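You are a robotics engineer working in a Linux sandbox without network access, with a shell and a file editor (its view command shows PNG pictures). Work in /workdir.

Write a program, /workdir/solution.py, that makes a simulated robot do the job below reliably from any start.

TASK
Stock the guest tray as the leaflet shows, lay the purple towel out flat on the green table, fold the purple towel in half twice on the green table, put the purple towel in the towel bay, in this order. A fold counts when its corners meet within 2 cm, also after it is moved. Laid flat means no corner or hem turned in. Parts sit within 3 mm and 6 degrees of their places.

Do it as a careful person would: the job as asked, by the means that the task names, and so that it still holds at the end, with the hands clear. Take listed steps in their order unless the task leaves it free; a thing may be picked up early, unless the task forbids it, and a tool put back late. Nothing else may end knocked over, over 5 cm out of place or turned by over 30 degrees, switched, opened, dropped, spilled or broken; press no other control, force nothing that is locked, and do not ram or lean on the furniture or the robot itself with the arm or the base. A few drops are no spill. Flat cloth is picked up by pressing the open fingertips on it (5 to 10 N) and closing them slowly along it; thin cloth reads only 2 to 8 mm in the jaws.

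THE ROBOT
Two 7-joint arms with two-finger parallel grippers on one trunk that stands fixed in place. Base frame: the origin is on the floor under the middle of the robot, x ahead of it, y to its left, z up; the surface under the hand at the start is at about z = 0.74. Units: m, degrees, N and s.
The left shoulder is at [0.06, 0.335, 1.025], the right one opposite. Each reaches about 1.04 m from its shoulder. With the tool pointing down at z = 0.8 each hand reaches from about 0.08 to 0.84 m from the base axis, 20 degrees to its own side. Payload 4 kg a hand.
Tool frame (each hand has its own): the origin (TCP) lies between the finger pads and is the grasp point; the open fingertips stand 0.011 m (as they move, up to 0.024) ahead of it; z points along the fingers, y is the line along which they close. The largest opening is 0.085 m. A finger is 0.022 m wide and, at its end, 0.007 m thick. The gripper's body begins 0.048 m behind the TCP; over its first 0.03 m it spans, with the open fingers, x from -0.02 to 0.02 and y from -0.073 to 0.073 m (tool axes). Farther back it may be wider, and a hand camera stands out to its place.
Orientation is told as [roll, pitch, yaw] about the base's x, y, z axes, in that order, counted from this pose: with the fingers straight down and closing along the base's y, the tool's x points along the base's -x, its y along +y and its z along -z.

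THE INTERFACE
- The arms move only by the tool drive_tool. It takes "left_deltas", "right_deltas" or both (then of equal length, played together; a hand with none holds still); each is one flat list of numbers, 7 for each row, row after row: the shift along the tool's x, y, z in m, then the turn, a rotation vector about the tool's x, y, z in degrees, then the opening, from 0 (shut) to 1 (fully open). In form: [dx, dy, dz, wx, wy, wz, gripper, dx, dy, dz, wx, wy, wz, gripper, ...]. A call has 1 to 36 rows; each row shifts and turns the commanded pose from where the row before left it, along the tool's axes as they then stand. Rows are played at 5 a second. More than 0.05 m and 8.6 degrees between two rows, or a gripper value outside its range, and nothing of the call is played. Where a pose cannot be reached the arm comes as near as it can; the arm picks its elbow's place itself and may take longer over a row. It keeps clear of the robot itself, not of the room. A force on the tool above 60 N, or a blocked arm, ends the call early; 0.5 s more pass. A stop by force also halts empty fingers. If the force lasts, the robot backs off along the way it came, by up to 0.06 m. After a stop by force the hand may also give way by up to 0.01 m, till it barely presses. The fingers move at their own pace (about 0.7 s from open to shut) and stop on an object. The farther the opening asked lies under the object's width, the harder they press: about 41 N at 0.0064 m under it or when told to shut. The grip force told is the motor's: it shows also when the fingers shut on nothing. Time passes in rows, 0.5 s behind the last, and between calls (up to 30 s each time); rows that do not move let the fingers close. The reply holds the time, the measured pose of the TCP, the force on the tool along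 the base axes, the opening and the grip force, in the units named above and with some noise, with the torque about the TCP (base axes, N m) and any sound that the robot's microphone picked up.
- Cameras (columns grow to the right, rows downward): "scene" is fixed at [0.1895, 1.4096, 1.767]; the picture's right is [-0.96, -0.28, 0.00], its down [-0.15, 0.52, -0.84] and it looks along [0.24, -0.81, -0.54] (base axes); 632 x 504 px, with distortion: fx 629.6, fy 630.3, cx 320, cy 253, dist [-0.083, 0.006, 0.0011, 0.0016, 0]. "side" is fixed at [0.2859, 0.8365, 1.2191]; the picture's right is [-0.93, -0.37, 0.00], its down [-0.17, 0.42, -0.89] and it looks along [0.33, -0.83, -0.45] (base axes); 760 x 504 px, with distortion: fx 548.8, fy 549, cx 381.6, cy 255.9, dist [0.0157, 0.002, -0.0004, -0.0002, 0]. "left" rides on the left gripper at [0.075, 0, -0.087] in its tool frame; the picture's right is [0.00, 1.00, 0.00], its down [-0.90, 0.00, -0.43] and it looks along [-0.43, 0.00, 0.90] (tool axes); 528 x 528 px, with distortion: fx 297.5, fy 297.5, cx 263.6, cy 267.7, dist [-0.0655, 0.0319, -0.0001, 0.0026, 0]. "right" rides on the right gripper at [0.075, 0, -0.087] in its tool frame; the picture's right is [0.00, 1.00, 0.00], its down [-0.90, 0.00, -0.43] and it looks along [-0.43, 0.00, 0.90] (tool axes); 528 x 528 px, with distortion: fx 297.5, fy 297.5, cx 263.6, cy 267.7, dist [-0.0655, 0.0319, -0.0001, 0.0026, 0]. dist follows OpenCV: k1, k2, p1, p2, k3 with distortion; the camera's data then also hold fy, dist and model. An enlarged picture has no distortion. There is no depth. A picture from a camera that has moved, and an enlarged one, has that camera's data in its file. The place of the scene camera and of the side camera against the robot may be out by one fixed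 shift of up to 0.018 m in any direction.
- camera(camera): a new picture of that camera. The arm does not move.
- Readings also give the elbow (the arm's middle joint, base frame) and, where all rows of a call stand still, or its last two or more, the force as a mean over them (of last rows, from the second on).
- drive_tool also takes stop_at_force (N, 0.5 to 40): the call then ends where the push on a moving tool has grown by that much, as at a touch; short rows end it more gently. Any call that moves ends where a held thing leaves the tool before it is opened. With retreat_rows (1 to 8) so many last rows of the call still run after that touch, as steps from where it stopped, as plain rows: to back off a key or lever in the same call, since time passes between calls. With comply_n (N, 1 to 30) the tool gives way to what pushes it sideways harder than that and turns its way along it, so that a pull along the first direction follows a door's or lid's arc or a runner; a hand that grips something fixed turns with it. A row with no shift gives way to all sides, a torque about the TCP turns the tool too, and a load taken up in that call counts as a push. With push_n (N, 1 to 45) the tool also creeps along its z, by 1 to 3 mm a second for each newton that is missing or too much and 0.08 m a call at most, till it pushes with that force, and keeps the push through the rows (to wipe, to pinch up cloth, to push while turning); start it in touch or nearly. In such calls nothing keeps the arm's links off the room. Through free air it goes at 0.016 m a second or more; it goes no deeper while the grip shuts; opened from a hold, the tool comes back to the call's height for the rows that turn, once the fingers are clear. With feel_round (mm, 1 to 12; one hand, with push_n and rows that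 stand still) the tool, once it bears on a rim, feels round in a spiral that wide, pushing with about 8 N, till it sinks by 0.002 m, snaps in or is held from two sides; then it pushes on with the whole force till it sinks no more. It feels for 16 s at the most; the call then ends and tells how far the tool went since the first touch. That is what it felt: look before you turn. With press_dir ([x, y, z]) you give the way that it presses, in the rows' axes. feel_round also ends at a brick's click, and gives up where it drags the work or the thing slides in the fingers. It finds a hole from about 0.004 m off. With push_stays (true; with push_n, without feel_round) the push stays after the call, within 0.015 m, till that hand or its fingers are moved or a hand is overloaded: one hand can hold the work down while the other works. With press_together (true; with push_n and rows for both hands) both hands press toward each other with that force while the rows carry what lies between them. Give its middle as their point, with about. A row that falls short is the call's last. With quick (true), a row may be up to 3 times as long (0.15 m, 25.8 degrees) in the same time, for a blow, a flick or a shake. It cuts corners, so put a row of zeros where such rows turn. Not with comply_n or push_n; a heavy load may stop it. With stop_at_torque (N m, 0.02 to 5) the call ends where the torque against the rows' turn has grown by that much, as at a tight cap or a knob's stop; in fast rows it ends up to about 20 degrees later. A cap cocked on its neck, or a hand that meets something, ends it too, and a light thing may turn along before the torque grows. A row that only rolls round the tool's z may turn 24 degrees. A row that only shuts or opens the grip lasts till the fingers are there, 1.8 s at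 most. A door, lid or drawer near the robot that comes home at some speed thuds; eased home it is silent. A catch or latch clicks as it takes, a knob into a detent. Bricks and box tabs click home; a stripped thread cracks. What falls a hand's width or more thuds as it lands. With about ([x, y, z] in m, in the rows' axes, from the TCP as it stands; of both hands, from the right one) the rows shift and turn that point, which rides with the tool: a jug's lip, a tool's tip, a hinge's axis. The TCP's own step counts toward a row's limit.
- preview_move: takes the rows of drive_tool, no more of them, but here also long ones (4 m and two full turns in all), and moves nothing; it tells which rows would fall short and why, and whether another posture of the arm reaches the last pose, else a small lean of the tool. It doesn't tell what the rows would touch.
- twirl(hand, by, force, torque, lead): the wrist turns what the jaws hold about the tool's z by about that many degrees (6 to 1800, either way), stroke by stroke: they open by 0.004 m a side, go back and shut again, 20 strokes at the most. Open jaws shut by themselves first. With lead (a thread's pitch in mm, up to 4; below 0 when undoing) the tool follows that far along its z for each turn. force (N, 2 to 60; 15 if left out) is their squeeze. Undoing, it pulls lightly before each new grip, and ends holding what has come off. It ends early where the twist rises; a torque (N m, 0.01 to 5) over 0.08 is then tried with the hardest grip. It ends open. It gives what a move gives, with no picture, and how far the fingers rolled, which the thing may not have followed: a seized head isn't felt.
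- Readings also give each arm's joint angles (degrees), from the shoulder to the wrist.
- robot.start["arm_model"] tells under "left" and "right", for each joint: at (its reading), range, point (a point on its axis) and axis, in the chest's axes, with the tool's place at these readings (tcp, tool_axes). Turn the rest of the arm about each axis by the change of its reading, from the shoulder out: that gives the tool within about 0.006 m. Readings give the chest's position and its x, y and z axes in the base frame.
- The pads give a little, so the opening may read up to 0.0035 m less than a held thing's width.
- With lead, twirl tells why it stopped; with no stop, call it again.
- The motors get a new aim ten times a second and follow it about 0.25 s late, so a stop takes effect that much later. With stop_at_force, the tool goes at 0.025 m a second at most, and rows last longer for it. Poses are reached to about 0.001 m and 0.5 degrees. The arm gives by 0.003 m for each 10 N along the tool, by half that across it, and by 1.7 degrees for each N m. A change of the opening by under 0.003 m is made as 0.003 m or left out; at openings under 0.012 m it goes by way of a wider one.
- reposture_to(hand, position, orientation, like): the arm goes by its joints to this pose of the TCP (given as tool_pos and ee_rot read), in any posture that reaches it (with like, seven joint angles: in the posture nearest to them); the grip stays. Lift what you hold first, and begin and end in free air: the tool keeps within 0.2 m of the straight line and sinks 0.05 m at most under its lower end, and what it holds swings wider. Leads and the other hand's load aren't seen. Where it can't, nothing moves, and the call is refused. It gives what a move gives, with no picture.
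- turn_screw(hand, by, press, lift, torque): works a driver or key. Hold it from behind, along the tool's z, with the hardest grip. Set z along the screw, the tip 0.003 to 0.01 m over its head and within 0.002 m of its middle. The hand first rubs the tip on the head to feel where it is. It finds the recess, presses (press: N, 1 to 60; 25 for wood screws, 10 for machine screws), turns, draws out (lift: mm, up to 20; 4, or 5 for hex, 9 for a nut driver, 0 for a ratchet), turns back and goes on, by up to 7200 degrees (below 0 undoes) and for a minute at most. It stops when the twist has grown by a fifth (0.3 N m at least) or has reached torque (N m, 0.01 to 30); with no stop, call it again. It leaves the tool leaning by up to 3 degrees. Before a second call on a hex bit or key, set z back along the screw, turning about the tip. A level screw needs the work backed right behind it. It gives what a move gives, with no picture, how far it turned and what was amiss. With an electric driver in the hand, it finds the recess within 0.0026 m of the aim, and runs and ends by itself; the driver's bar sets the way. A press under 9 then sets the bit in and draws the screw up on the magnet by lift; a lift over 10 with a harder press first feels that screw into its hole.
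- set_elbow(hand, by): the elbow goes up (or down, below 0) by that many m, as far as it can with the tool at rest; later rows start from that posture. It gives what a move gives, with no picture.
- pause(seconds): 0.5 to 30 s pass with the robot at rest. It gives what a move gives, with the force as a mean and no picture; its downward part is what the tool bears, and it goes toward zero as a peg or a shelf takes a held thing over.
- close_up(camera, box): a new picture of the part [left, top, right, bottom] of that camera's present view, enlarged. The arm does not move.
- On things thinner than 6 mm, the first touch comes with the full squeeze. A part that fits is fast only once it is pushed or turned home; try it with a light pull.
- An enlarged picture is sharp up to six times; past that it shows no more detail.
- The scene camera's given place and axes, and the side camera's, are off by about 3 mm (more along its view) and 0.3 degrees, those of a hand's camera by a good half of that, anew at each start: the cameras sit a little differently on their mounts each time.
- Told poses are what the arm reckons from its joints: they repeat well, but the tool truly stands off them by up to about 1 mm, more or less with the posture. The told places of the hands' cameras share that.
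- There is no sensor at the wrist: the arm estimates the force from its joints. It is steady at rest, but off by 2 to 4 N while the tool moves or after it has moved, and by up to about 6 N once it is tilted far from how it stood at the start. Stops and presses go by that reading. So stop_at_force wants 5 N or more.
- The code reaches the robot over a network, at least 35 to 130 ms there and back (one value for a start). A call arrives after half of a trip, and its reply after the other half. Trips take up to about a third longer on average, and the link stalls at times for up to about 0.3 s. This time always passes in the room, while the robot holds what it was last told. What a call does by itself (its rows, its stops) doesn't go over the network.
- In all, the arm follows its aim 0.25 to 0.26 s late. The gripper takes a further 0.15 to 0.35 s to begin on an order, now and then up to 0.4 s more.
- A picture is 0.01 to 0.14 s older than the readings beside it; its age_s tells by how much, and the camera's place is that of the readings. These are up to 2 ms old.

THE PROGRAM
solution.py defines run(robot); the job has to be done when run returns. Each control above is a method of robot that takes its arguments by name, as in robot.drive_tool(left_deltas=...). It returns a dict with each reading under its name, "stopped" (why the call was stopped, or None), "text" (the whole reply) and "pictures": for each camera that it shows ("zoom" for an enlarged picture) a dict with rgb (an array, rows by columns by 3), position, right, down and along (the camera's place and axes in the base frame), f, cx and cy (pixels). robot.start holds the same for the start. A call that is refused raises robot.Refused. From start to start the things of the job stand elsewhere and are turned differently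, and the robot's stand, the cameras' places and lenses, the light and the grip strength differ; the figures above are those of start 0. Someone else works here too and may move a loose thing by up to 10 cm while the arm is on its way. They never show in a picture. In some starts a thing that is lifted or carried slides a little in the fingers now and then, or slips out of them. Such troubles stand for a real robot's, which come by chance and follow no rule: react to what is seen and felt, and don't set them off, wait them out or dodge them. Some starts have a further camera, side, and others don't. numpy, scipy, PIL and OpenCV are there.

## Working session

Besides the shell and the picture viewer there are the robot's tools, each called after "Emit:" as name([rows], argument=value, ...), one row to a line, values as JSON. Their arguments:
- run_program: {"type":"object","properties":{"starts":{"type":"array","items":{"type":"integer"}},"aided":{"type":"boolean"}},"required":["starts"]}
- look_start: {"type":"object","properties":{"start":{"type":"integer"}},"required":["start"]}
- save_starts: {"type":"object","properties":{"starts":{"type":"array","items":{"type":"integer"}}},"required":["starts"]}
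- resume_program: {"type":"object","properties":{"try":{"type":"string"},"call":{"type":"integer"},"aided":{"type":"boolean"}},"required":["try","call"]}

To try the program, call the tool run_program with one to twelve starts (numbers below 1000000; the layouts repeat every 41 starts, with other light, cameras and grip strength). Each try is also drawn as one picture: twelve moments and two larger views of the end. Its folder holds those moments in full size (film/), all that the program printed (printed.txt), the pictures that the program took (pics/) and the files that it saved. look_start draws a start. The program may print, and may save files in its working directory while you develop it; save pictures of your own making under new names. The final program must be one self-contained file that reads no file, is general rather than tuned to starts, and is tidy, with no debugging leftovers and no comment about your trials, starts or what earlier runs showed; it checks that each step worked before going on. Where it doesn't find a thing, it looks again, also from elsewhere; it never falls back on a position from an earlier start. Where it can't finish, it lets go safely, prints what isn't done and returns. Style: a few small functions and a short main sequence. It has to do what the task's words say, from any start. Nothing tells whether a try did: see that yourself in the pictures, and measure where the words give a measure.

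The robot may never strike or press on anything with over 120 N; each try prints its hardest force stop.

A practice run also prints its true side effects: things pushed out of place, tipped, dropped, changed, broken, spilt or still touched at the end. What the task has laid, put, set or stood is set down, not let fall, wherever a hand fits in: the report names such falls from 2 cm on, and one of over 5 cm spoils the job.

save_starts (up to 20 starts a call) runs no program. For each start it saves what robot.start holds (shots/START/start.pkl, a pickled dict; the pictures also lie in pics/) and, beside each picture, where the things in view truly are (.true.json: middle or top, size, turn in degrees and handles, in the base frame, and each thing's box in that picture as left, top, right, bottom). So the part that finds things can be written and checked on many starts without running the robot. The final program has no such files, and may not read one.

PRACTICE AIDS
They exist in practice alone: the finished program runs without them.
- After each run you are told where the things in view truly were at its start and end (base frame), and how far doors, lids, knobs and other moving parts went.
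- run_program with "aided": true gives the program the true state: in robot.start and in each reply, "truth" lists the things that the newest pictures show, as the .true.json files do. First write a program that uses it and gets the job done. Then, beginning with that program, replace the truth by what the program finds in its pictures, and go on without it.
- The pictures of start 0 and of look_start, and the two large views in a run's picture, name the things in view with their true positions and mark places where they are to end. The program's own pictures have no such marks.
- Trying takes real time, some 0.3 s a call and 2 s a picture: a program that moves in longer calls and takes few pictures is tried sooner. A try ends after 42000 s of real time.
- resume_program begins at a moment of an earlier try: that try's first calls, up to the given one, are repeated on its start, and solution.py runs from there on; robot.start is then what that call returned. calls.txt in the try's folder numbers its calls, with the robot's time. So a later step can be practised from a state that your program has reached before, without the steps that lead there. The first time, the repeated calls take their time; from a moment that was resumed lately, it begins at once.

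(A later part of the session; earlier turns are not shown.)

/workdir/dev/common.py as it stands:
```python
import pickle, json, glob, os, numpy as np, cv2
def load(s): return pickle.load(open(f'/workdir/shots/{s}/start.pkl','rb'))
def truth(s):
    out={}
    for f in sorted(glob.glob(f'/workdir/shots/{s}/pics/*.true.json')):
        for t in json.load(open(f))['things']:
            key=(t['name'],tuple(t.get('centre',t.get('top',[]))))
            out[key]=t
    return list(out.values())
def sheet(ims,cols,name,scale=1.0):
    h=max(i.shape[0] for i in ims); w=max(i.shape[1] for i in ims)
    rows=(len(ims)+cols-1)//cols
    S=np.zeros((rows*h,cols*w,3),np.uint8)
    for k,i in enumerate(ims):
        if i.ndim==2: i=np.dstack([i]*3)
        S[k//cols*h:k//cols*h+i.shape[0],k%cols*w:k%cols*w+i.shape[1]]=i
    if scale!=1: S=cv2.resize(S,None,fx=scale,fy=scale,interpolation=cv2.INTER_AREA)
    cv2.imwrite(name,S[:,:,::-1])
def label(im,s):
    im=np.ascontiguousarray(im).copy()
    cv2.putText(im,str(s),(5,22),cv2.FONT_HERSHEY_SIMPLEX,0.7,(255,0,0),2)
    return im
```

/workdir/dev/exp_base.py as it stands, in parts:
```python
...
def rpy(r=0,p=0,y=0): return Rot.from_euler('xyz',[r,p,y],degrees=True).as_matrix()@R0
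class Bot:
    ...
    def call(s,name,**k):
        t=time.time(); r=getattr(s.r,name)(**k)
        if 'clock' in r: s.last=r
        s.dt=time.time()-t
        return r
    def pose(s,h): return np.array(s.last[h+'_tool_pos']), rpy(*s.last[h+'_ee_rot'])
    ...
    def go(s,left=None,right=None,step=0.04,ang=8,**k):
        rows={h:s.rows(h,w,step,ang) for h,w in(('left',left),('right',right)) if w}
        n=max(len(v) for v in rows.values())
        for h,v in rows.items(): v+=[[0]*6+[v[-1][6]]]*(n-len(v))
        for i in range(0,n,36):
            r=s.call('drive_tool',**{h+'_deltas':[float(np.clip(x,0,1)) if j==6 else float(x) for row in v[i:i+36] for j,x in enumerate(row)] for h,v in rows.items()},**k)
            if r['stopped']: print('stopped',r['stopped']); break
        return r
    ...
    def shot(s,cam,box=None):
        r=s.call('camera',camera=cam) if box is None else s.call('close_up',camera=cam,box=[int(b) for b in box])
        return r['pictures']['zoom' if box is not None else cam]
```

Emit:
run_program(starts=[0])

```text
start 0: the program ran to its end; ended at 20 s after 28 calls; force stops 0; side effects: none; picture: runs/005_start0/film.png
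truly, at the start (base frame, m): guest tray middle [0.596, -0.404, 0.753], turned 20.0 degrees; green rinsing cup middle [0.565, 0.404, 0.784], turned -92.0 degrees; green cup lid middle [0.408, 0.394, 0.761], turned 3.0 degrees; shampoo bottle middle [0.641, 0.286, 0.79], turned -92.0 degrees; body wash bottle middle [0.571, 0.289, 0.79], turned -92.0 degrees; white soap dish middle [0.366, 0.254, 0.755], turned 50.0 degrees; yellow soap bar middle [0.492, 0.306, 0.759], turned -92.0 degrees; toothbrush box middle [0.651, 0.421, 0.827], turned -92.0 degrees; toothbrush box middle [0.649, 0.361, 0.827], turned -92.0 degrees; purple towel middle [0.604, 0.005, 0.754], its own corners [[0.731, 0.129, 0.743], [0.484, 0.175, 0.744], [0.489, -0.117, 0.743], [0.687, -0.168, 0.758]], 62% lying open; green table top [0.72, 0.0, 0.74], turned -90.0 degrees; towel bay top [0.619, -0.47, 0.745], turned 20.0 degrees; grey parts board middle [0.529, 0.35, 0.753], turned -92.0 degrees; leaflet middle [0.874, 0.087, 0.873], turned -105.0 degrees
truly, at the end (base frame, m): guest tray middle [0.596, -0.404, 0.753], turned 20.0 degrees; green rinsing cup middle [0.565, 0.404, 0.784], turned -92.0 degrees; green cup lid middle [0.408, 0.394, 0.761], turned 3.0 degrees; shampoo bottle middle [0.641, 0.286, 0.79], turned -92.0 degrees; body wash bottle middle [0.571, 0.289, 0.79], turned -92.0 degrees; white soap dish middle [0.366, 0.254, 0.755], turned 50.0 degrees; yellow soap bar middle [0.492, 0.306, 0.759], turned -92.0 degrees; toothbrush box middle [0.651, 0.421, 0.827], turned -92.0 degrees; toothbrush box middle [0.649, 0.361, 0.827], turned -92.0 degrees; purple towel middle [0.604, 0.005, 0.754], its own corners [[0.731, 0.129, 0.743], [0.484, 0.175, 0.744], [0.489, -0.117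, 0.743], [0.687, -0.168, 0.758]], 62% lying open; green table top [0.72, 0.0, 0.74], turned -90.0 degrees; towel bay top [0.619, -0.47, 0.745], turned 20.0 degrees; grey parts board middle [0.529, 0.35, 0.753], turned -92.0 degrees
 1.0247]
chest axes: [[1.0, 0.0, 0.0], [0.0, 1.0, 0.0], [0.0, 0.0, 1.0]]
 right t 1.8 real 3.3 [0.6003, -0.3302, 0.9193] [0.1, 0.1, 0.0] F [-1.3, -0.2, 0.4] w 0.0852 gf 0.1 q [-23.4, 45.1, -45.2, 76.1, 31.8, 71.7, 156.9]
pic real 1.6327693462371826
 left t 1.8 real 0.9 [0.4796, 0.3304, 0.9796] [-0.1, -0.1, 0.0] F [0.3, -1.0, 2.1] w 0.0852 gf 0.1 q [-26.7, 23.1, -37.2, 95.6, 15.0, 66.3, 165.7]
pic real 0.8861820697784424
 right t 5.3 real 5.5 [0.5598, -0.3689, 0.9211] [0.1, -0.1, -90.2] F [-1.3, -1.1, 0.1] w 0.0852 gf 0.0 q [-19.1, 34.6, -23.8, 85.6, 15.0, 62.8, 82.0]
pic real 1.5691332817077637
 left t 5.3 real 0.7 [0.5205, 0.2995, 0.9793] [0.1, 0.0, 90.2] F [-1.6, 0.1, 0.8] w 0.0852 gf 0.0 q [-7.2, 25.2, -16.1, 87.9, 7.2, 68.0, 79.6]
pic real 0.8489856719970703
 right t 8.8 real 5.2 [0.5195, -0.3307, 0.9204] [-0.1, 0.0, -178.9] F [-0.1, 1.0, -0.7] w 0.0852 gf 0.1 q [-1.7, 27.5, -2.1, 94.8, 1.1, 57.7, 0.4]
pic real 0.9247994422912598
 left t 8.8 real 0.8 [0.4799, 0.3298, 0.9811] [-0.1, 0.0, 178.8] F [0.7, 0.9, 0.7] w 0.0852 gf 0.1 q [2.0, 18.6, 2.8, 96.4, -0.9, 65.0, 2.3]
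pic real 0.9503517150878906
 right t 12.5 real 5.1 [0.5604, -0.2899, 0.9199] [0.0, 0.3, 92.0] F [-1.9, -0.8, 0.2] w 0.0852 gf 0.1 q [17.2, 33.1, 20.2, 86.7, -11.9, 62.4, -82.4]
pic real 1.234262228012085
 left t 12.5 real 1.0 [0.5202, 0.3808, 0.9799] [0.2, 0.1, -92.1] F [0.2, -0.2, 1.6] w 0.0852 gf 0.0 q [8.7, 24.6, 22.4, 89.0, -9.8, 68.2, -72.4]
pic real 0.8322696685791016
dict_keys(['stopped', 'text', 'right hand would fall short', 'pictures']) right hand would fall short: row 2 (row 2: the arm would meet the robot's body; short by 0.13 m and 0.0 degrees; no clear posture reaches the last pose from here; it does with the tool turned by [-30.0, 4.0, 0.0] degrees about the base axes)
every row is in reach
 right t 14.8 real 2.0 [0.5603, -0.29, 0.9199] [0.0, 0.3, 92.1] F [-1.9, -0.7, 0.3] w 0.064 gf 0.1 q [17.1, 33.1, 20.1, 86.7, -11.9, 62.4, -82.3]
pic real 0.8764157295227051
 right t 16.4 real 2.6 [0.5603, -0.29, 0.9199] [0.0, 0.3, 92.1] F [-1.8, -0.8, 0.2] w 0.042 gf 0.1 q [17.1, 33.1, 20.1, 86.7, -11.9, 62.4, -82.3]
pic real 0.9671783447265625
 right t 17.9 real 2.2 [0.5603, -0.29, 0.9199] [0.0, 0.3, 92.1] F [-1.9, -0.9, 0.3] w 0.0212 gf 0.0 q [17.1, 33.1, 20.1, 86.7, -11.9, 62.4, -82.3]
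pic real 1.3423116207122803
 right t 19.4 real 2.4 [0.5603, -0.29, 0.9199] [0.0, 0.3, 92.1] F [-1.8, -0.9, 0.3] w 0.0 gf 30.8 q [17.1, 33.1, 20.1, 86.7, -11.9, 62.4, -82.3]
pic real 0.9239330291748047
```

```bash
cd /workdir; ls runs; d=$(ls -d runs/* | tail -1); cat $d/printed.txt; ls $d; cd dev; python3 -c "
from common import *
for k in (0,24):
    sheet([label(load(s)['pictures']['side']['rgb'],s) for s in range(k,k+20)],5,f'../view/side{k}.png',0.5)"
```

```text
004_start0
005_start0
dict_keys(['stopped', 'text', 'clock', 'left_tool_pos', 'left_ee_rot', 'left_force', 'left_ft_torque', 'left_width', 'left_grip_force', 'left_joint angles', 'left_elbow', 'right_tool_pos', 'right_ee_rot', 'right_force', 'right_ft_torque', 'right_width', 'right_grip_force', 'right_joint angles', 'right_elbow', "left joints allow a turn about the tool's z of", "right joints allow a turn about the tool's z of", 'chest position', 'chest axes', 'pictures']) dict_keys([])
clock: 1.8
left_tool_pos: [0.4796, 0.3304, 0.9796]
left_ee_rot: [-0.1, -0.1, 0.0]
left_force: [0.3, -1.0, 2.1]
left_ft_torque: [0.05, -0.29, -0.09]
left_width: 0.0852
left_grip_force: 0.1
left_joint angles: [-26.7, 23.1, -37.2, 95.6, 15.0, 66.3, 165.7]
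left_elbow: [0.2009, 0.409, 1.4129]
right_tool_pos: [0.6003, -0.3302, 0.9193]
right_ee_rot: [0.1, 0.1, 0.0]
right_force: [-1.3, -0.2, 0.4]
right_ft_torque: [0.18, -0.12, -0.06]
right_width: 0.0852
right_grip_force: 0.1
right_joint angles: [-23.4, 45.1, -45.2, 76.1, 31.8, 71.7, 156.9]
right_elbow: [0.3279, -0.4538, 1.3251]
left joints allow a turn about the tool's z of: [60.0, -360.0]
right joints allow a turn about the tool's z of: [360.0, -30.0]
chest position: [-0.0, 0.0002, 1.0247]
chest axes: [[1.0, 0.0, 0.0], [0.0, 1.0, 0.0], [0.0, 0.0, 1.0]]
 right t 1.8 real 3.3 [0.6003, -0.3302, 0.9193] [0.1, 0.1, 0.0] F [-1.3, -0.2, 0.4] w 0.0852 gf 0.1 q [-23.4, 45.1, -45.2, 76.1, 31.8, 71.7, 156.9]
pic real 1.6327693462371826
 left t 1.8 real 0.9 [0.4796, 0.3304, 0.9796] [-0.1, -0.1, 0.0] F [0.3, -1.0, 2.1] w 0.0852 gf 0.1 q [-26.7, 23.1, -37.2, 95.6, 15.0, 66.3, 165.7]
pic real 0.8861820697784424
 right t 5.3 real 5.5 [0.5598, -0.3689, 0.9211] [0.1, -0.1, -90.2] F [-1.3, -1.1, 0.1] w 0.0852 gf 0.0 q [-19.1, 34.6, -23.8, 85.6, 15.0, 62.8, 82.0]
pic real 1.5691332817077637
 left t 5.3 real 0.7 [0.5205, 0.2995, 0.9793] [0.1, 0.0, 90.2] F [-1.6, 0.1, 0.8] w 0.0852 gf 0.0 q [-7.2, 25.2, -16.1, 87.9, 7.2, 68.0, 79.6]
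pic real 0.8489856719970703
 right t 8.8 real 5.2 [0.5195, -0.3307, 0.9204] [-0.1, 0.0, -178.9] F [-0.1, 1.0, -0.7] w 0.0852 gf 0.1 q [-1.7, 27.5, -2.1, 94.8, 1.1, 57.7, 0.4]
pic real 0.9247994422912598
 left t 8.8 real 0.8 [0.4799, 0.3298, 0.9811] [-0.1, 0.0, 178.8] F [0.7, 0.9, 0.7] w 0.0852 gf 0.1 q [2.0, 18.6, 2.8, 96.4, -0.9, 65.0, 2.3]
pic real 0.9503517150878906
 right t 12.5 real 5.1 [0.5604, -0.2899, 0.9199] [0.0, 0.3, 92.0] F [-1.9, -0.8, 0.2] w 0.0852 gf 0.1 q [17.2, 33.1, 20.2, 86.7, -11.9, 62.4, -82.4]
pic real 1.234262228012085
 left t 12.5 real 1.0 [0.5202, 0.3808, 0.9799] [0.2, 0.1, -92.1] F [0.2, -0.2, 1.6] w 0.0852 gf 0.0 q [8.7, 24.6, 22.4, 89.0, -9.8, 68.2, -72.4]
pic real 0.8322696685791016
dict_keys(['stopped', 'text', 'right hand would fall short', 'pictures']) right hand would fall short: row 2 (row 2: the arm would meet the robot's body; short by 0.13 m and 0.0 degrees; no clear posture reaches the last pose from here; it does with the tool turned by [-30.0, 4.0, 0.0] degrees about the base axes)
every row is in reach
 right t 14.8 real 2.0 [0.5603, -0.29, 0.9199] [0.0, 0.3, 92.1] F [-1.9, -0.7, 0.3] w 0.064 gf 0.1 q [17.1, 33.1, 20.1, 86.7, -11.9, 62.4, -82.3]
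pic real 0.8764157295227051
 right t 16.4 real 2.6 [0.5603, -0.29, 0.9199] [0.0, 0.3, 92.1] F [-1.8, -0.8, 0.2] w 0.042 gf 0.1 q [17.1, 33.1, 20.1, 86.7, -11.9, 62.4, -82.3]
pic real 0.9671783447265625
 right t 17.9 real 2.2 [0.5603, -0.29, 0.9199] [0.0, 0.3, 92.1] F [-1.9, -0.9, 0.3] w 0.0212 gf 0.0 q [17.1, 33.1, 20.1, 86.7, -11.9, 62.4, -82.3]
pic real 1.3423116207122803
 right t 19.4 real 2.4 [0.5603, -0.29, 0.9199] [0.0, 0.3, 92.1] F [-1.8, -0.9, 0.3] w 0.0 gf 30.8 q [17.1, 33.1, 20.1, 86.7, -11.9, 62.4, -82.3]
pic real 0.9239330291748047
calls.txt
e1.pkl
film
film.png
pics
printed.txt
solution.py
```

View /workdir/view/side0.png

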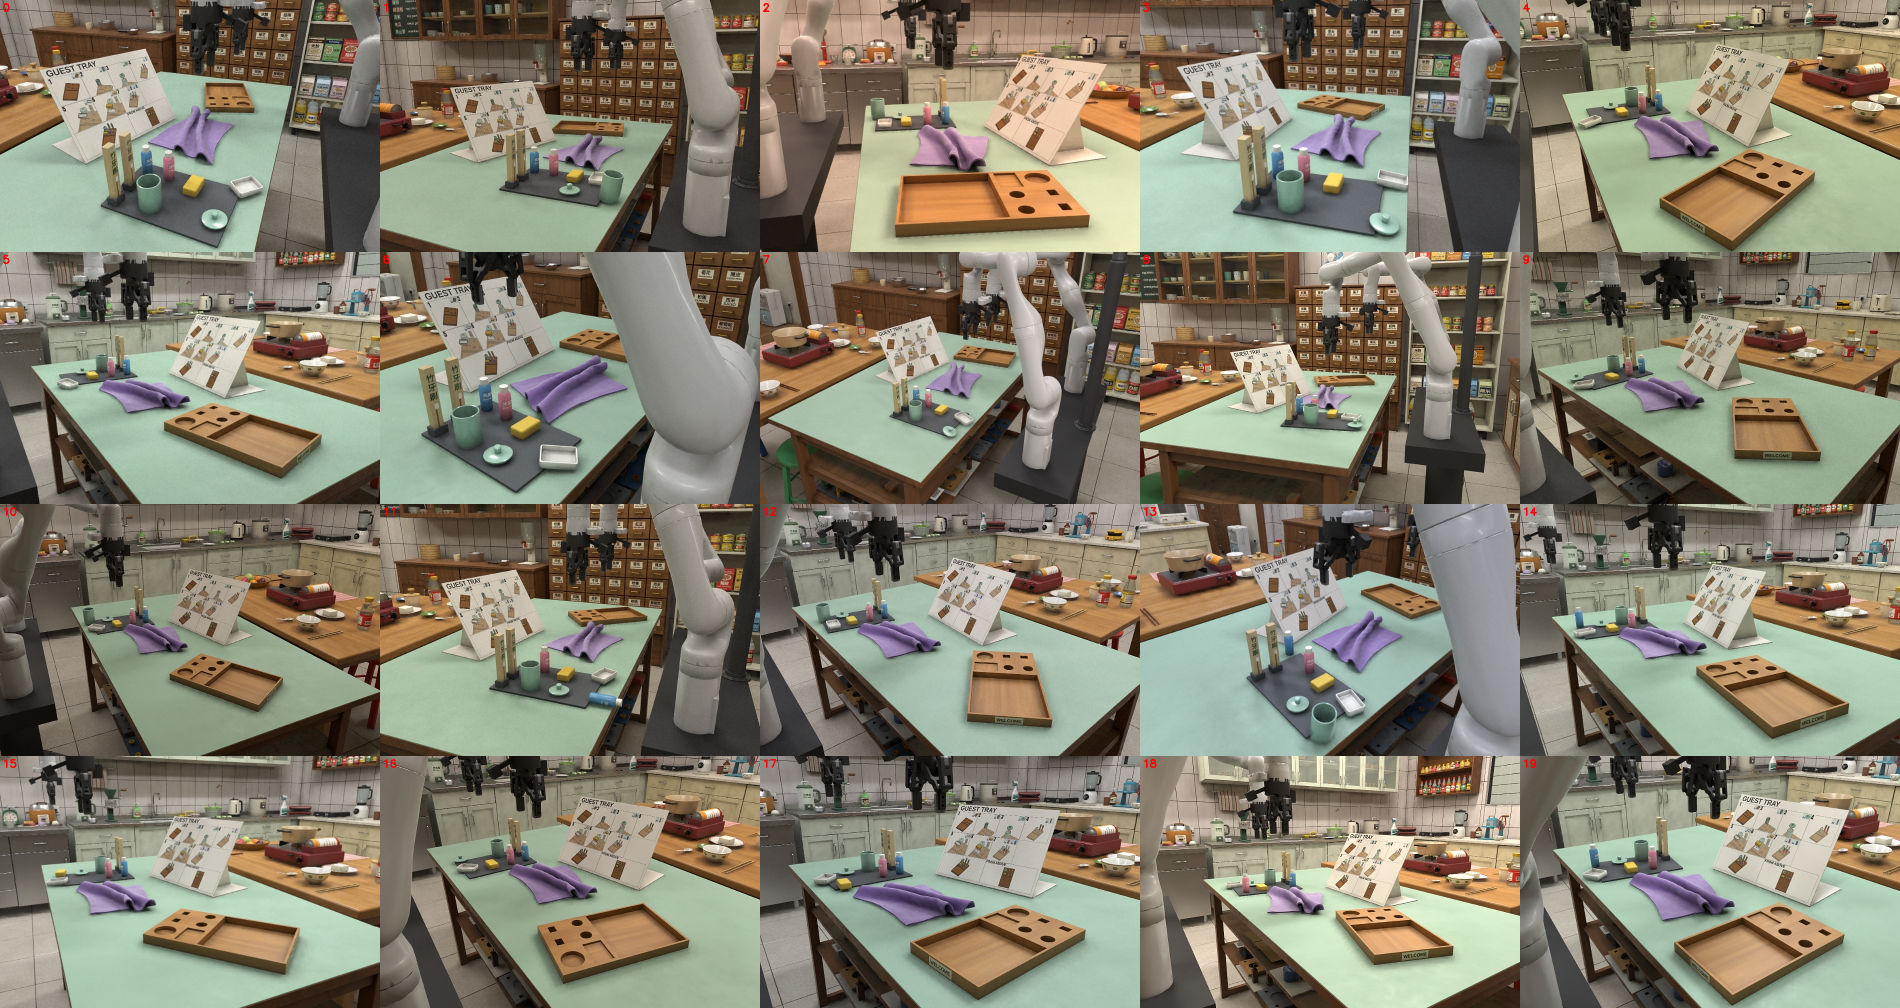

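```bash
cd /workdir/dev; python3 -c "
from common import *
P=pickle.load(open('../runs/005_start0/e1.pkl','rb'))
sheet([p['rgb'] for p in P],4,'../view/a.png',0.8)
for p in P:
    t,R=p['pose']; C=np.array([p['right'],p['down'],p['along']]).T
    print(p['hand'],p['f'],p['cx'],p['cy'],np.round(R.T@(p['position']-t),4),np.round(R.T@C[:,2],4),np.round(R.T@C[:,0],4))
"
```

```text
right 297.5 263.6 267.7 [ 0.076   0.0011 -0.0882] [-0.43   0.     0.903] [2.e-04 1.e+00 1.e-04]
right 460.4 263.5 333.2 [ 0.0761  0.0012 -0.0883] [-4.302e-01 -2.000e-04  9.028e-01] [3.e-04 1.e+00 3.e-04]
left 297.5 263.6 267.7 [ 0.0757 -0.0018 -0.0873] [-0.4295  0.0017  0.903 ] [-3.e-04  1.e+00 -2.e-03]
right 297.5 263.6 267.7 [ 0.0753 -0.0005 -0.0882] [-4.304e-01 -4.000e-04  9.027e-01] [0.0012 1.     0.001 ]
right 460.4 263.5 333.2 [ 0.0752 -0.0007 -0.0881] [-4.304e-01 -2.000e-04  9.027e-01] [0.0021 1.     0.0012]
left 297.5 263.6 267.7 [ 0.0761  0.0013 -0.0874] [-4.298e-01 -5.000e-04  9.029e-01] [-1.6e-03  1.0e+00 -3.0e-04]
right 297.5 263.6 267.7 [ 0.0743 -0.0007 -0.0875] [-0.4319  0.0011  0.902 ] [ 1.3e-03  1.0e+00 -6.0e-04]
right 460.4 263.5 333.2 [ 0.0744 -0.0007 -0.0874] [-0.4322  0.0014  0.9018] [ 2.e-03  1.e+00 -5.e-04]
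left 297.5 263.6 267.7 [ 0.0743  0.0013 -0.0874] [-4.307e-01 -9.000e-04  9.025e-01] [-2.4e-03  1.0e+00 -2.0e-04]
right 297.5 263.6 267.7 [ 0.0744  0.0006 -0.0879] [-0.4306  0.0014  0.9026] [ 0.0011  1.     -0.0012]
right 460.4 263.5 333.2 [ 0.0745  0.0007 -0.0878] [-0.4308  0.0019  0.9026] [ 0.0018  1.     -0.0013]
left 297.5 263.6 267.7 [ 0.0736 -0.0007 -0.0868] [-0.4294 -0.002   0.9031] [-7.e-04  1.e+00  2.e-03]
right 297.5 263.6 267.7 [ 0.0744  0.0006 -0.088 ] [-0.4308  0.0011  0.9026] [ 4.e-04  1.e+00 -1.e-03]
right 297.5 263.6 267.7 [ 0.0744  0.0006 -0.0879] [-0.4308  0.0011  0.9026] [ 4.e-04  1.e+00 -1.e-03]
right 297.5 263.6 267.7 [ 0.0744  0.0006 -0.0879] [-0.4308  0.0011  0.9026] [ 4.0e-04  1.0e+00 -1.1e-03]
right 297.5 263.6 267.7 [ 0.0744  0.0006 -0.088 ] [-0.4308  0.0011  0.9026] [ 5.e-04  1.e+00 -1.e-03]
```

View /workdir/view/a.png

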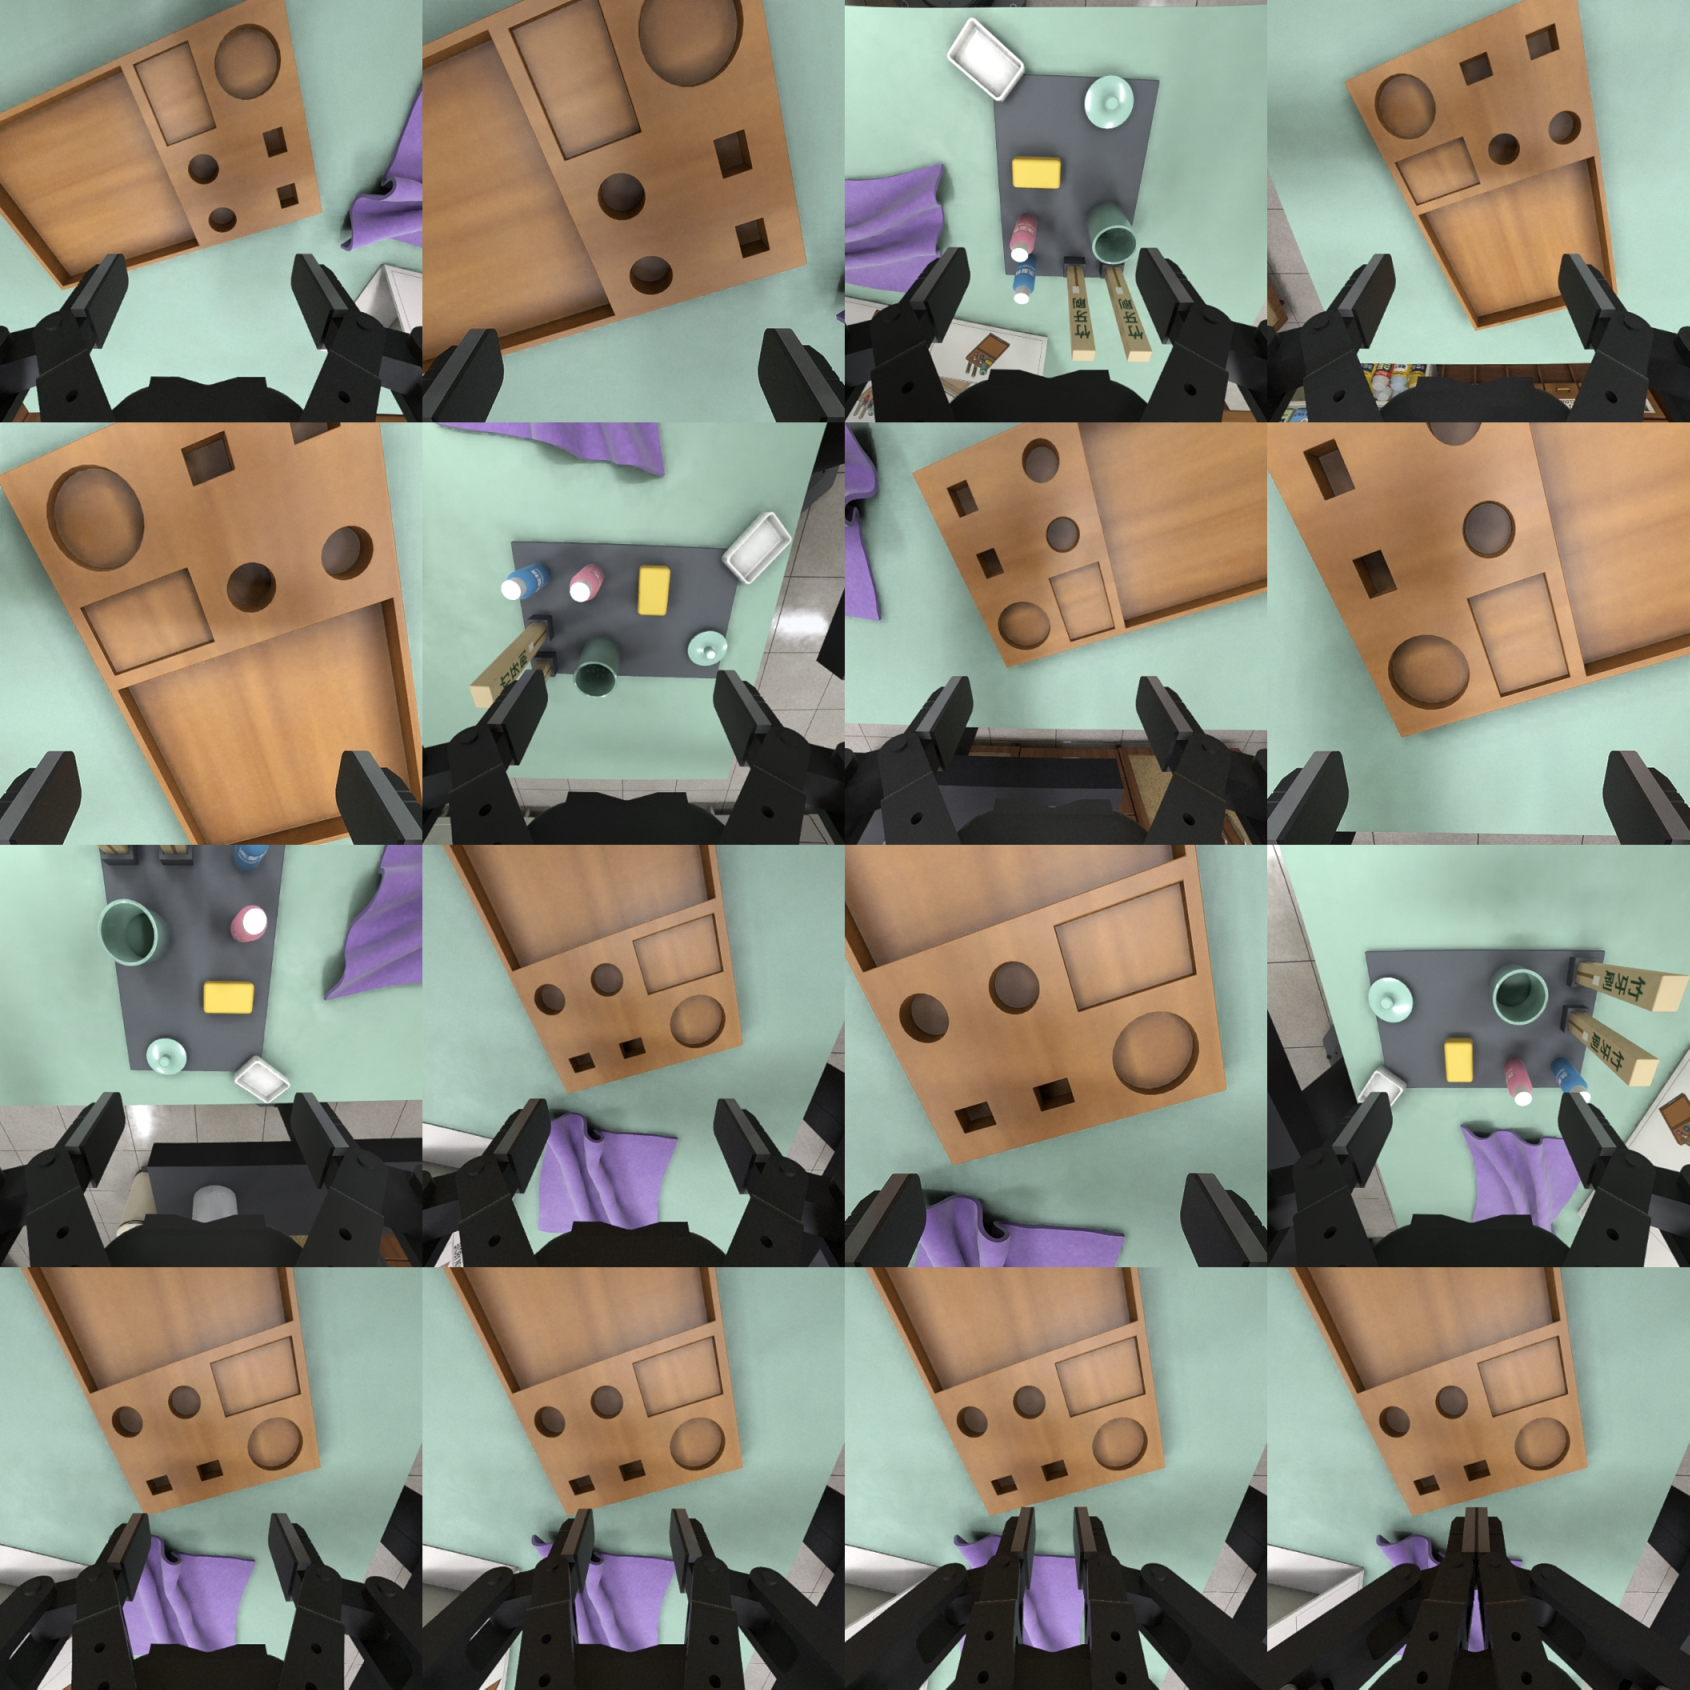

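```bash
cd /workdir/dev; cat >> common.py <<'E'
def project(p,X):
    C=np.array([p['right'],p['down'],p['along']]); c=(np.asarray(X)-p['position'])@C.T
    x,y=c[...,0]/c[...,2],c[...,1]/c[...,2]
    if p.get('dist') is not None:
        k1,k2,p1,p2,k3=p['dist']; r=x*x+y*y; s=1+r*(k1+r*(k2+r*k3))
        x,y=x*s+2*p1*x*y+p2*(r+2*x*x), y*s+p1*(r+2*y*y)+2*p2*x*y
    return np.stack([p['f']*x+p['cx'],p.get('fy',p['f'])*y+p['cy']],-1)
def rect(p,o,ex,ey,xs,ys):
    U,V=np.meshgrid(xs,ys); X=np.asarray(o)+U[...,None]*np.asarray(ex)+V[...,None]*np.asarray(ey)
    uv=project(p,X).astype(np.float32)
    return cv2.remap(p['rgb'],uv[...,0],uv[...,1],cv2.INTER_CUBIC)
E
python3 -c "
from common import *
P=pickle.load(open('../runs/005_start0/e1.pkl','rb'))
a=np.radians(20); ex=[np.cos(a),np.sin(a),0]; ey=[-np.sin(a),np.cos(a),0]
ims=[]
for i in (0,4,7,10):
    im=rect(P[i],[0.596,-0.404,0.766],ex,ey,np.arange(-.12,.12,.0003),np.arange(.19,0.0,-.0003))
    for g in np.arange(-.12,.12,.02):
        x=int(round((g+.12)/.0003)); im[::4,x]=255; cv2.putText(im,'%d'%round(g*1000),(x,12),0,0.4,(0,0,255),1)
    for g in np.arange(.02,.19,.02):
        y=int(round((.19-g)/.0003)); im[y,::4]=255; cv2.putText(im,'%d'%round(g*1000),(0,y),0,0.4,(0,0,255),1)
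    ims.append(im)
sheet(ims,2,'../view/a.png')
ims=[]
for s in range(52):
    g={t['name']:t for t in truth(s)}
    if 'leaflet' not in g: continue
    L=g['leaflet']; a=np.radians(L['yaw']); ex=np.array([np.cos(a),np.sin(a),0]); n=np.array([-np.sin(a),np.cos(a),0])
    o=np.array(L['centre'])-n*0.0965; o[2]=0.742; up=n*0.45+np.array([0,0,.893])
    ims.append(label(rect(load(s)['pictures']['side'],o,ex,up,np.arange(-.23,.23,.0013),np.arange(.31,-0.01,-.0013)),s))
    print(s,L['centre'],L['yaw'],g['green table']['top'])
sheet(ims,5,'../view/b.png')
"
```

```text
0 [0.874, 0.087, 0.873] -105.0 [0.72, 0.0, 0.74]
3 [0.837, -0.137, 0.873] -91.0 [0.67, -0.15, 0.74]
6 [0.818, -0.088, 0.873] -87.0 [0.67, -0.1, 0.74]
8 [0.855, 0.059, 0.873] -105.0 [0.72, -0.05, 0.74]
11 [0.841, -0.031, 0.873] -98.0 [0.67, -0.1, 0.74]
13 [0.867, 0.029, 0.873] -77.0 [0.72, 0.0, 0.74]
19 [0.865, -0.122, 0.873] -84.0 [0.72, -0.05, 0.74]
28 [0.866, -0.16, 0.873] -92.0 [0.67, -0.05, 0.74]
29 [0.807, -0.01, 0.873] -106.0 [0.67, 0.05, 0.74]
32 [0.825, -0.069, 0.873] -84.0 [0.67, 0.0, 0.74]
38 [0.808, -0.073, 0.873] -97.0 [0.67, -0.05, 0.74]
39 [0.797, 0.042, 0.873] -80.0 [0.62, 0.0, 0.74]
43 [0.827, -0.117, 0.873] -83.0 [0.67, -0.15, 0.74]
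45 [0.856, -0.02, 0.873] -86.0 [0.72, -0.05, 0.74]
49 [0.855, 0.059, 0.873] -105.0 [0.72, -0.05, 0.74]
```

View /workdir/view/a.png

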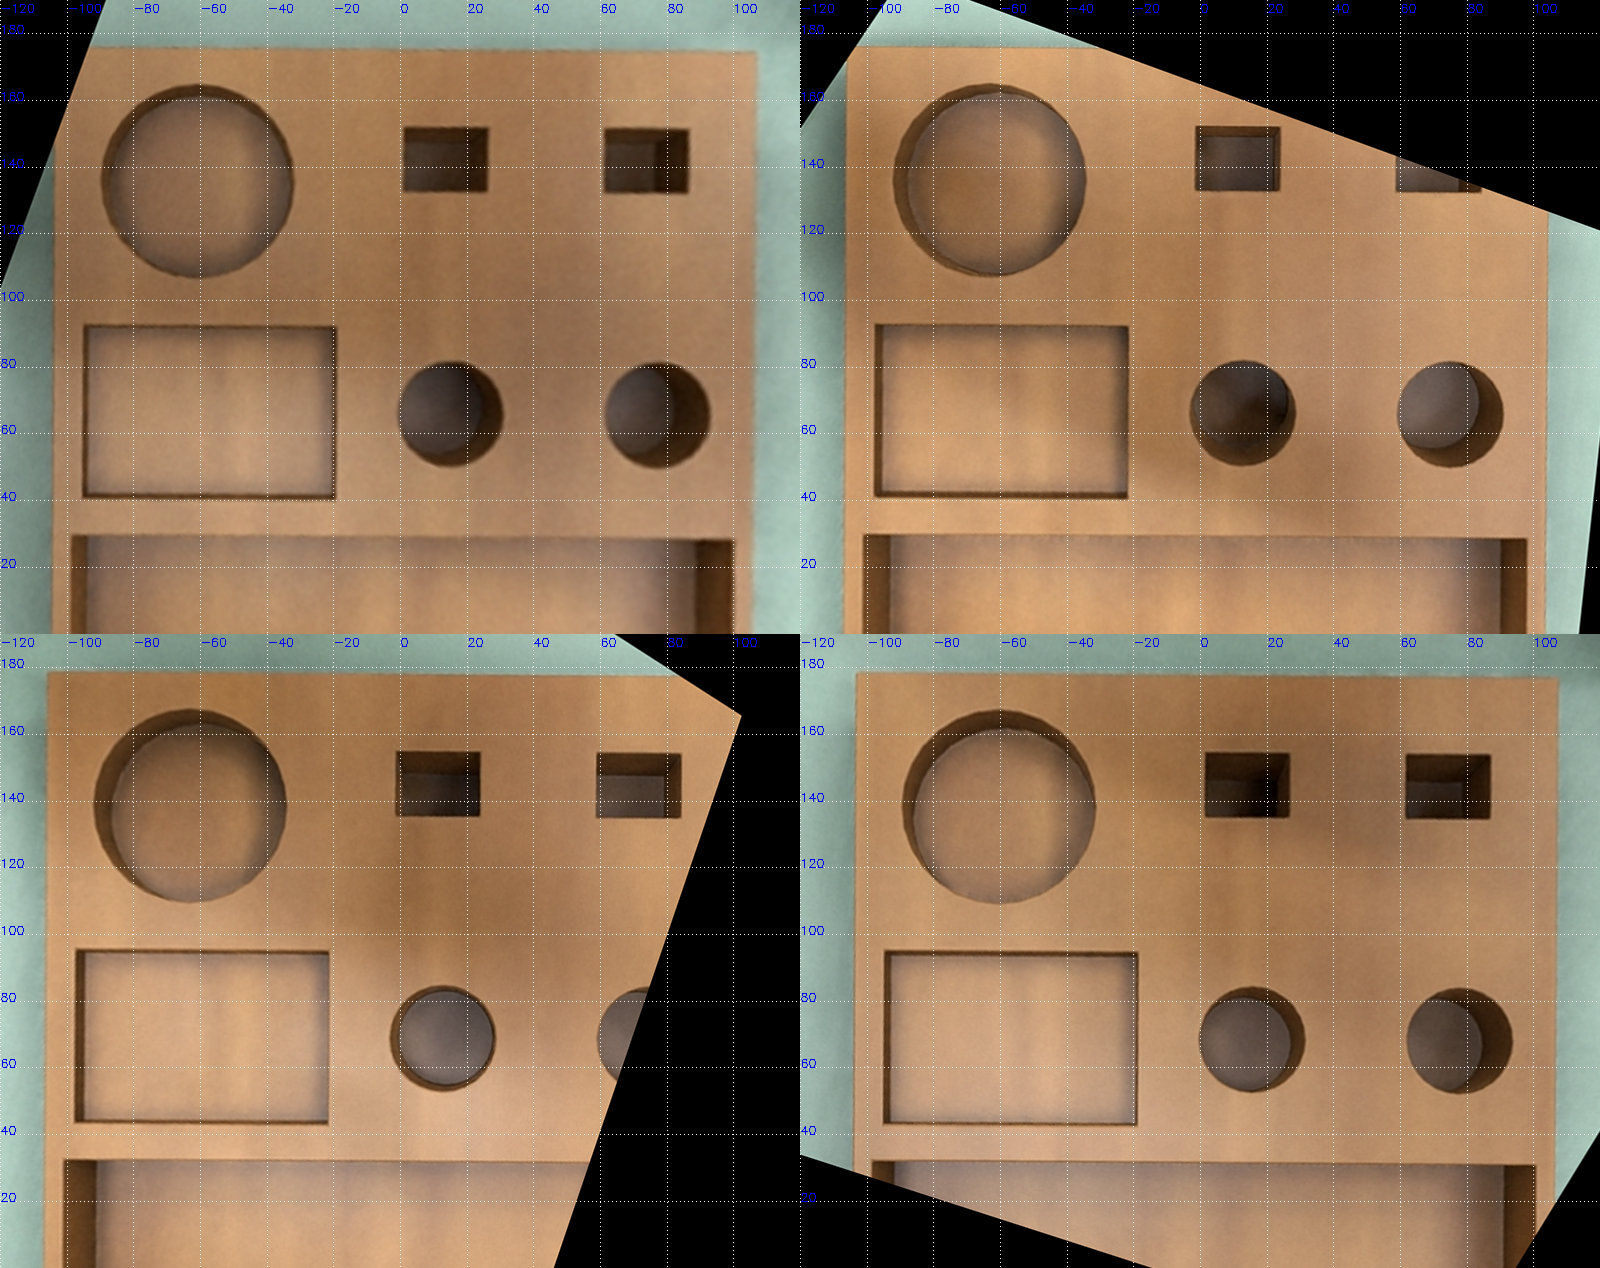

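View /workdir/view/b.png

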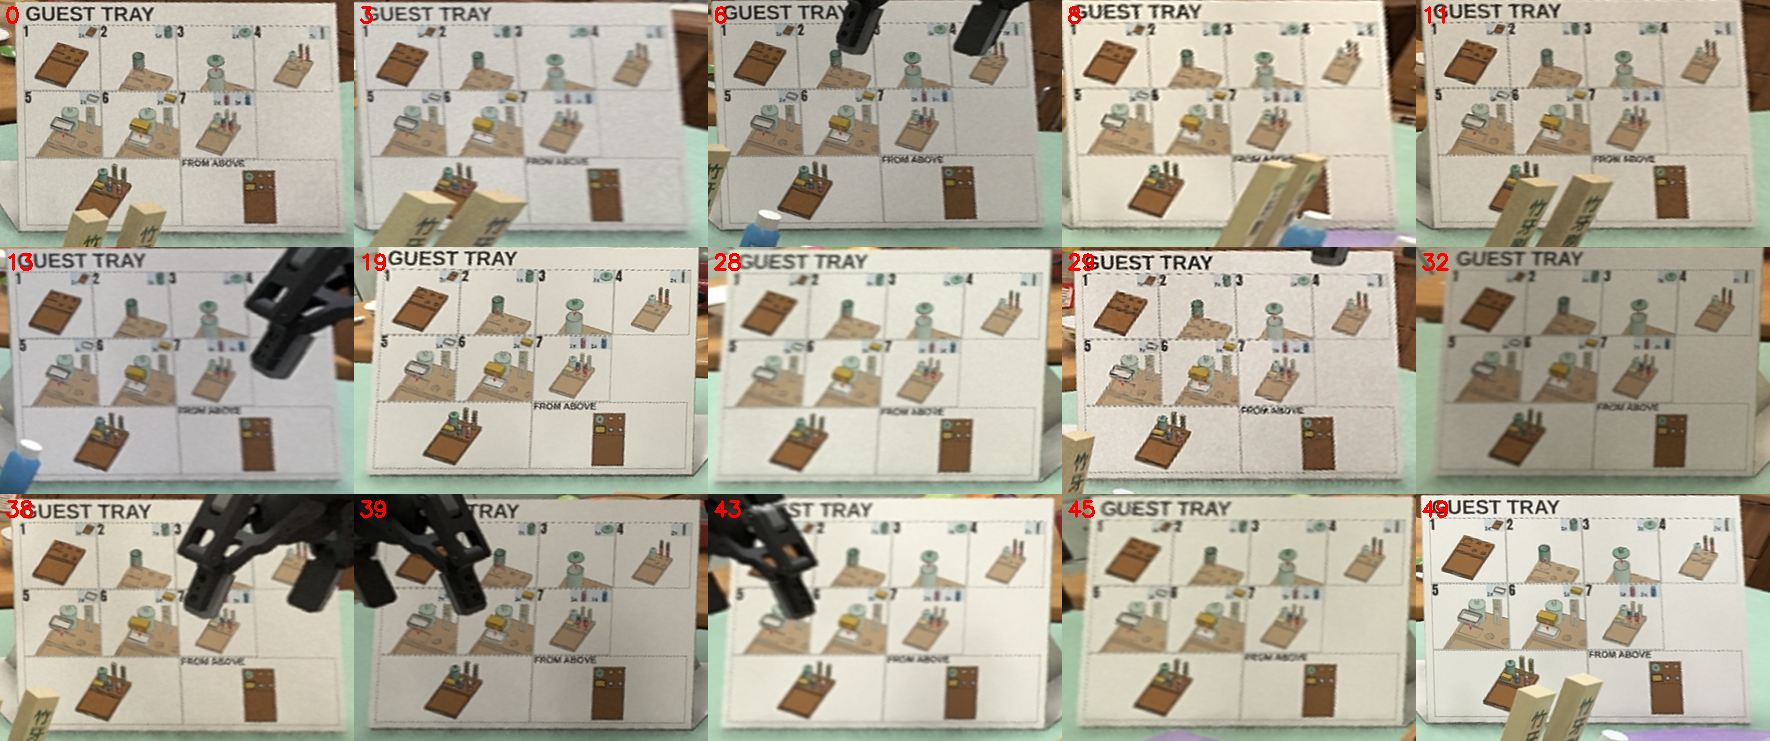

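```bash
cd /workdir; cat >> dev/exp_base.py <<'E'
def zoom_at(b,cam,X,r):
    p=b.r.start['pictures'][cam] if not hasattr(b,'cams') else b.cams[cam]
    C=np.array([p['right'],p['down'],p['along']]); c=C@(np.array(X)-p['position'])
    u,v=p['f']*c[0]/c[2]+p['cx'],p['f']*c[1]/c[2]+p['cy']; h=p['f']*r/c[2]; H,W=p['rgb'].shape[:2]
    return b.shot(cam,[max(0,u-h*1.5),max(0,v-h),min(W,u+h*1.5),min(H,v+h)])
def towel(b,tag=''):
    t=[t for t in b.last.get('truth',[]) if t['name']=='purple towel']
    if not t:
        r=b.call('camera',camera='side'); t=[t for t in r['truth'] if t['name']=='purple towel']
    t=t[0]; print(tag,'towel',{k:v for k,v in t.items() if k not in('name','corners')})
    return np.array(t['own_corners'])
def both(b,tag=''):
    l=b.last
    print(tag,'t',l['clock'],'real %.1f'%b.dt,*[f"{h[0]}:{l[h+'_tool_pos']} F{l[h+'_force']} w{l[h+'_width']}" for h in('left','right')])
def pinch(b,hs,n=8,push=7):
    k={}
    for h in hs:
        g=b.grip[h]; k[h+'_deltas']=[x for i in range(n+4) for x in [0,0,0,0,0,0,float(np.clip(g*(1-(i-2)/n),0,g))]]; b.grip[h]=0
    return b.call('drive_tool',push_n=push,**k)
E
cat > dev/e2.py <<'E'
def run(robot):
    b=Bot(robot); V=np.array
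    A,B,C,D=towel(b)
    R=rpy(0,0,0)
    pl=V([B[0]+0.015,B[1]-0.032,0]); pr=V([C[0]+0.015,C[1]+0.03,0]); Z=V([0,0,1.])
    b.go(left=[(pl+0.86*Z,R,0.5)],right=[(pr+0.86*Z,R,0.5)]); both(b,'above')
    for i in range(2):
        b.call('pause',seconds=0.5); both(b,'settle')
    for i in range(3):
        b.call('drive_tool',right_deltas=[0.0003,0,0,0,0,0,0.5]); both(b,'small')
    b.shot('left'); b.shot('right')
    b.go(left=[(pl+0.775*Z,R)],right=[(pr+0.772*Z,R)]); both(b,'low')
    r=pinch(b,['left','right']); both(b,'pinched'); print(r['text'][-600:])
    zoom_at(b,'side',B,0.07); b.shot('right'); towel(b)
    pl,pr=b.pose('left')[0],b.pose('right')[0]
    b.go(left=[(pl+0.02*Z,R)],right=[(pr+0.02*Z,R)],step=0.01); both(b,'lifted')
    zoom_at(b,'side',B,0.07); towel(b)
    d=V([-0.10,0,0.01])
    b.go(left=[(pl+d,R)],right=[(pr+d,R)],step=0.015); both(b,'pulled')
    zoom_at(b,'side',(A+C)/2,0.17); towel(b)
    b.go(left=[(pl+d-0.008*Z,R),(pl+d-0.008*Z,R,0.5,3),(pl+d+0.1*Z,R)],right=[(pr+d-0.008*Z,R),(pr+d-0.008*Z,R,0.5,3),(pr+d+0.1*Z,R)],step=0.02); both(b,'released')
    zoom_at(b,'side',(A+C)/2,0.17); towel(b); b.shot('right')
E
cat > dev/last.py <<'E'
import sys,glob
from common import *
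d=sorted(glob.glob('/workdir/runs/*'))[-1] if len(sys.argv)<2 or sys.argv[1]=='-' else glob.glob('/workdir/runs/'+sys.argv[1]+'*')[0]
fs=[f for f in sorted(glob.glob(d+'/pics/*.png')) if '/000_' not in f]
sel=sys.argv[2] if len(sys.argv)>2 else ':'
fs=eval('fs['+sel+']') if ':' in sel else [f for f in fs if int(os.path.basename(f).split('_')[0]) in eval('['+sel+']')]
cols=int(sys.argv[3]) if len(sys.argv)>3 else 3
sheet([label(cv2.imread(f)[:,:,::-1],os.path.basename(f)[:-4]) for f in fs],cols,'/workdir/view/a.png',float(sys.argv[4]) if len(sys.argv)>4 else 0.66)
print(d,len(fs))
E
cat dev/exp_base.py dev/e2.py > solution.py
```

```text
(no output)
```

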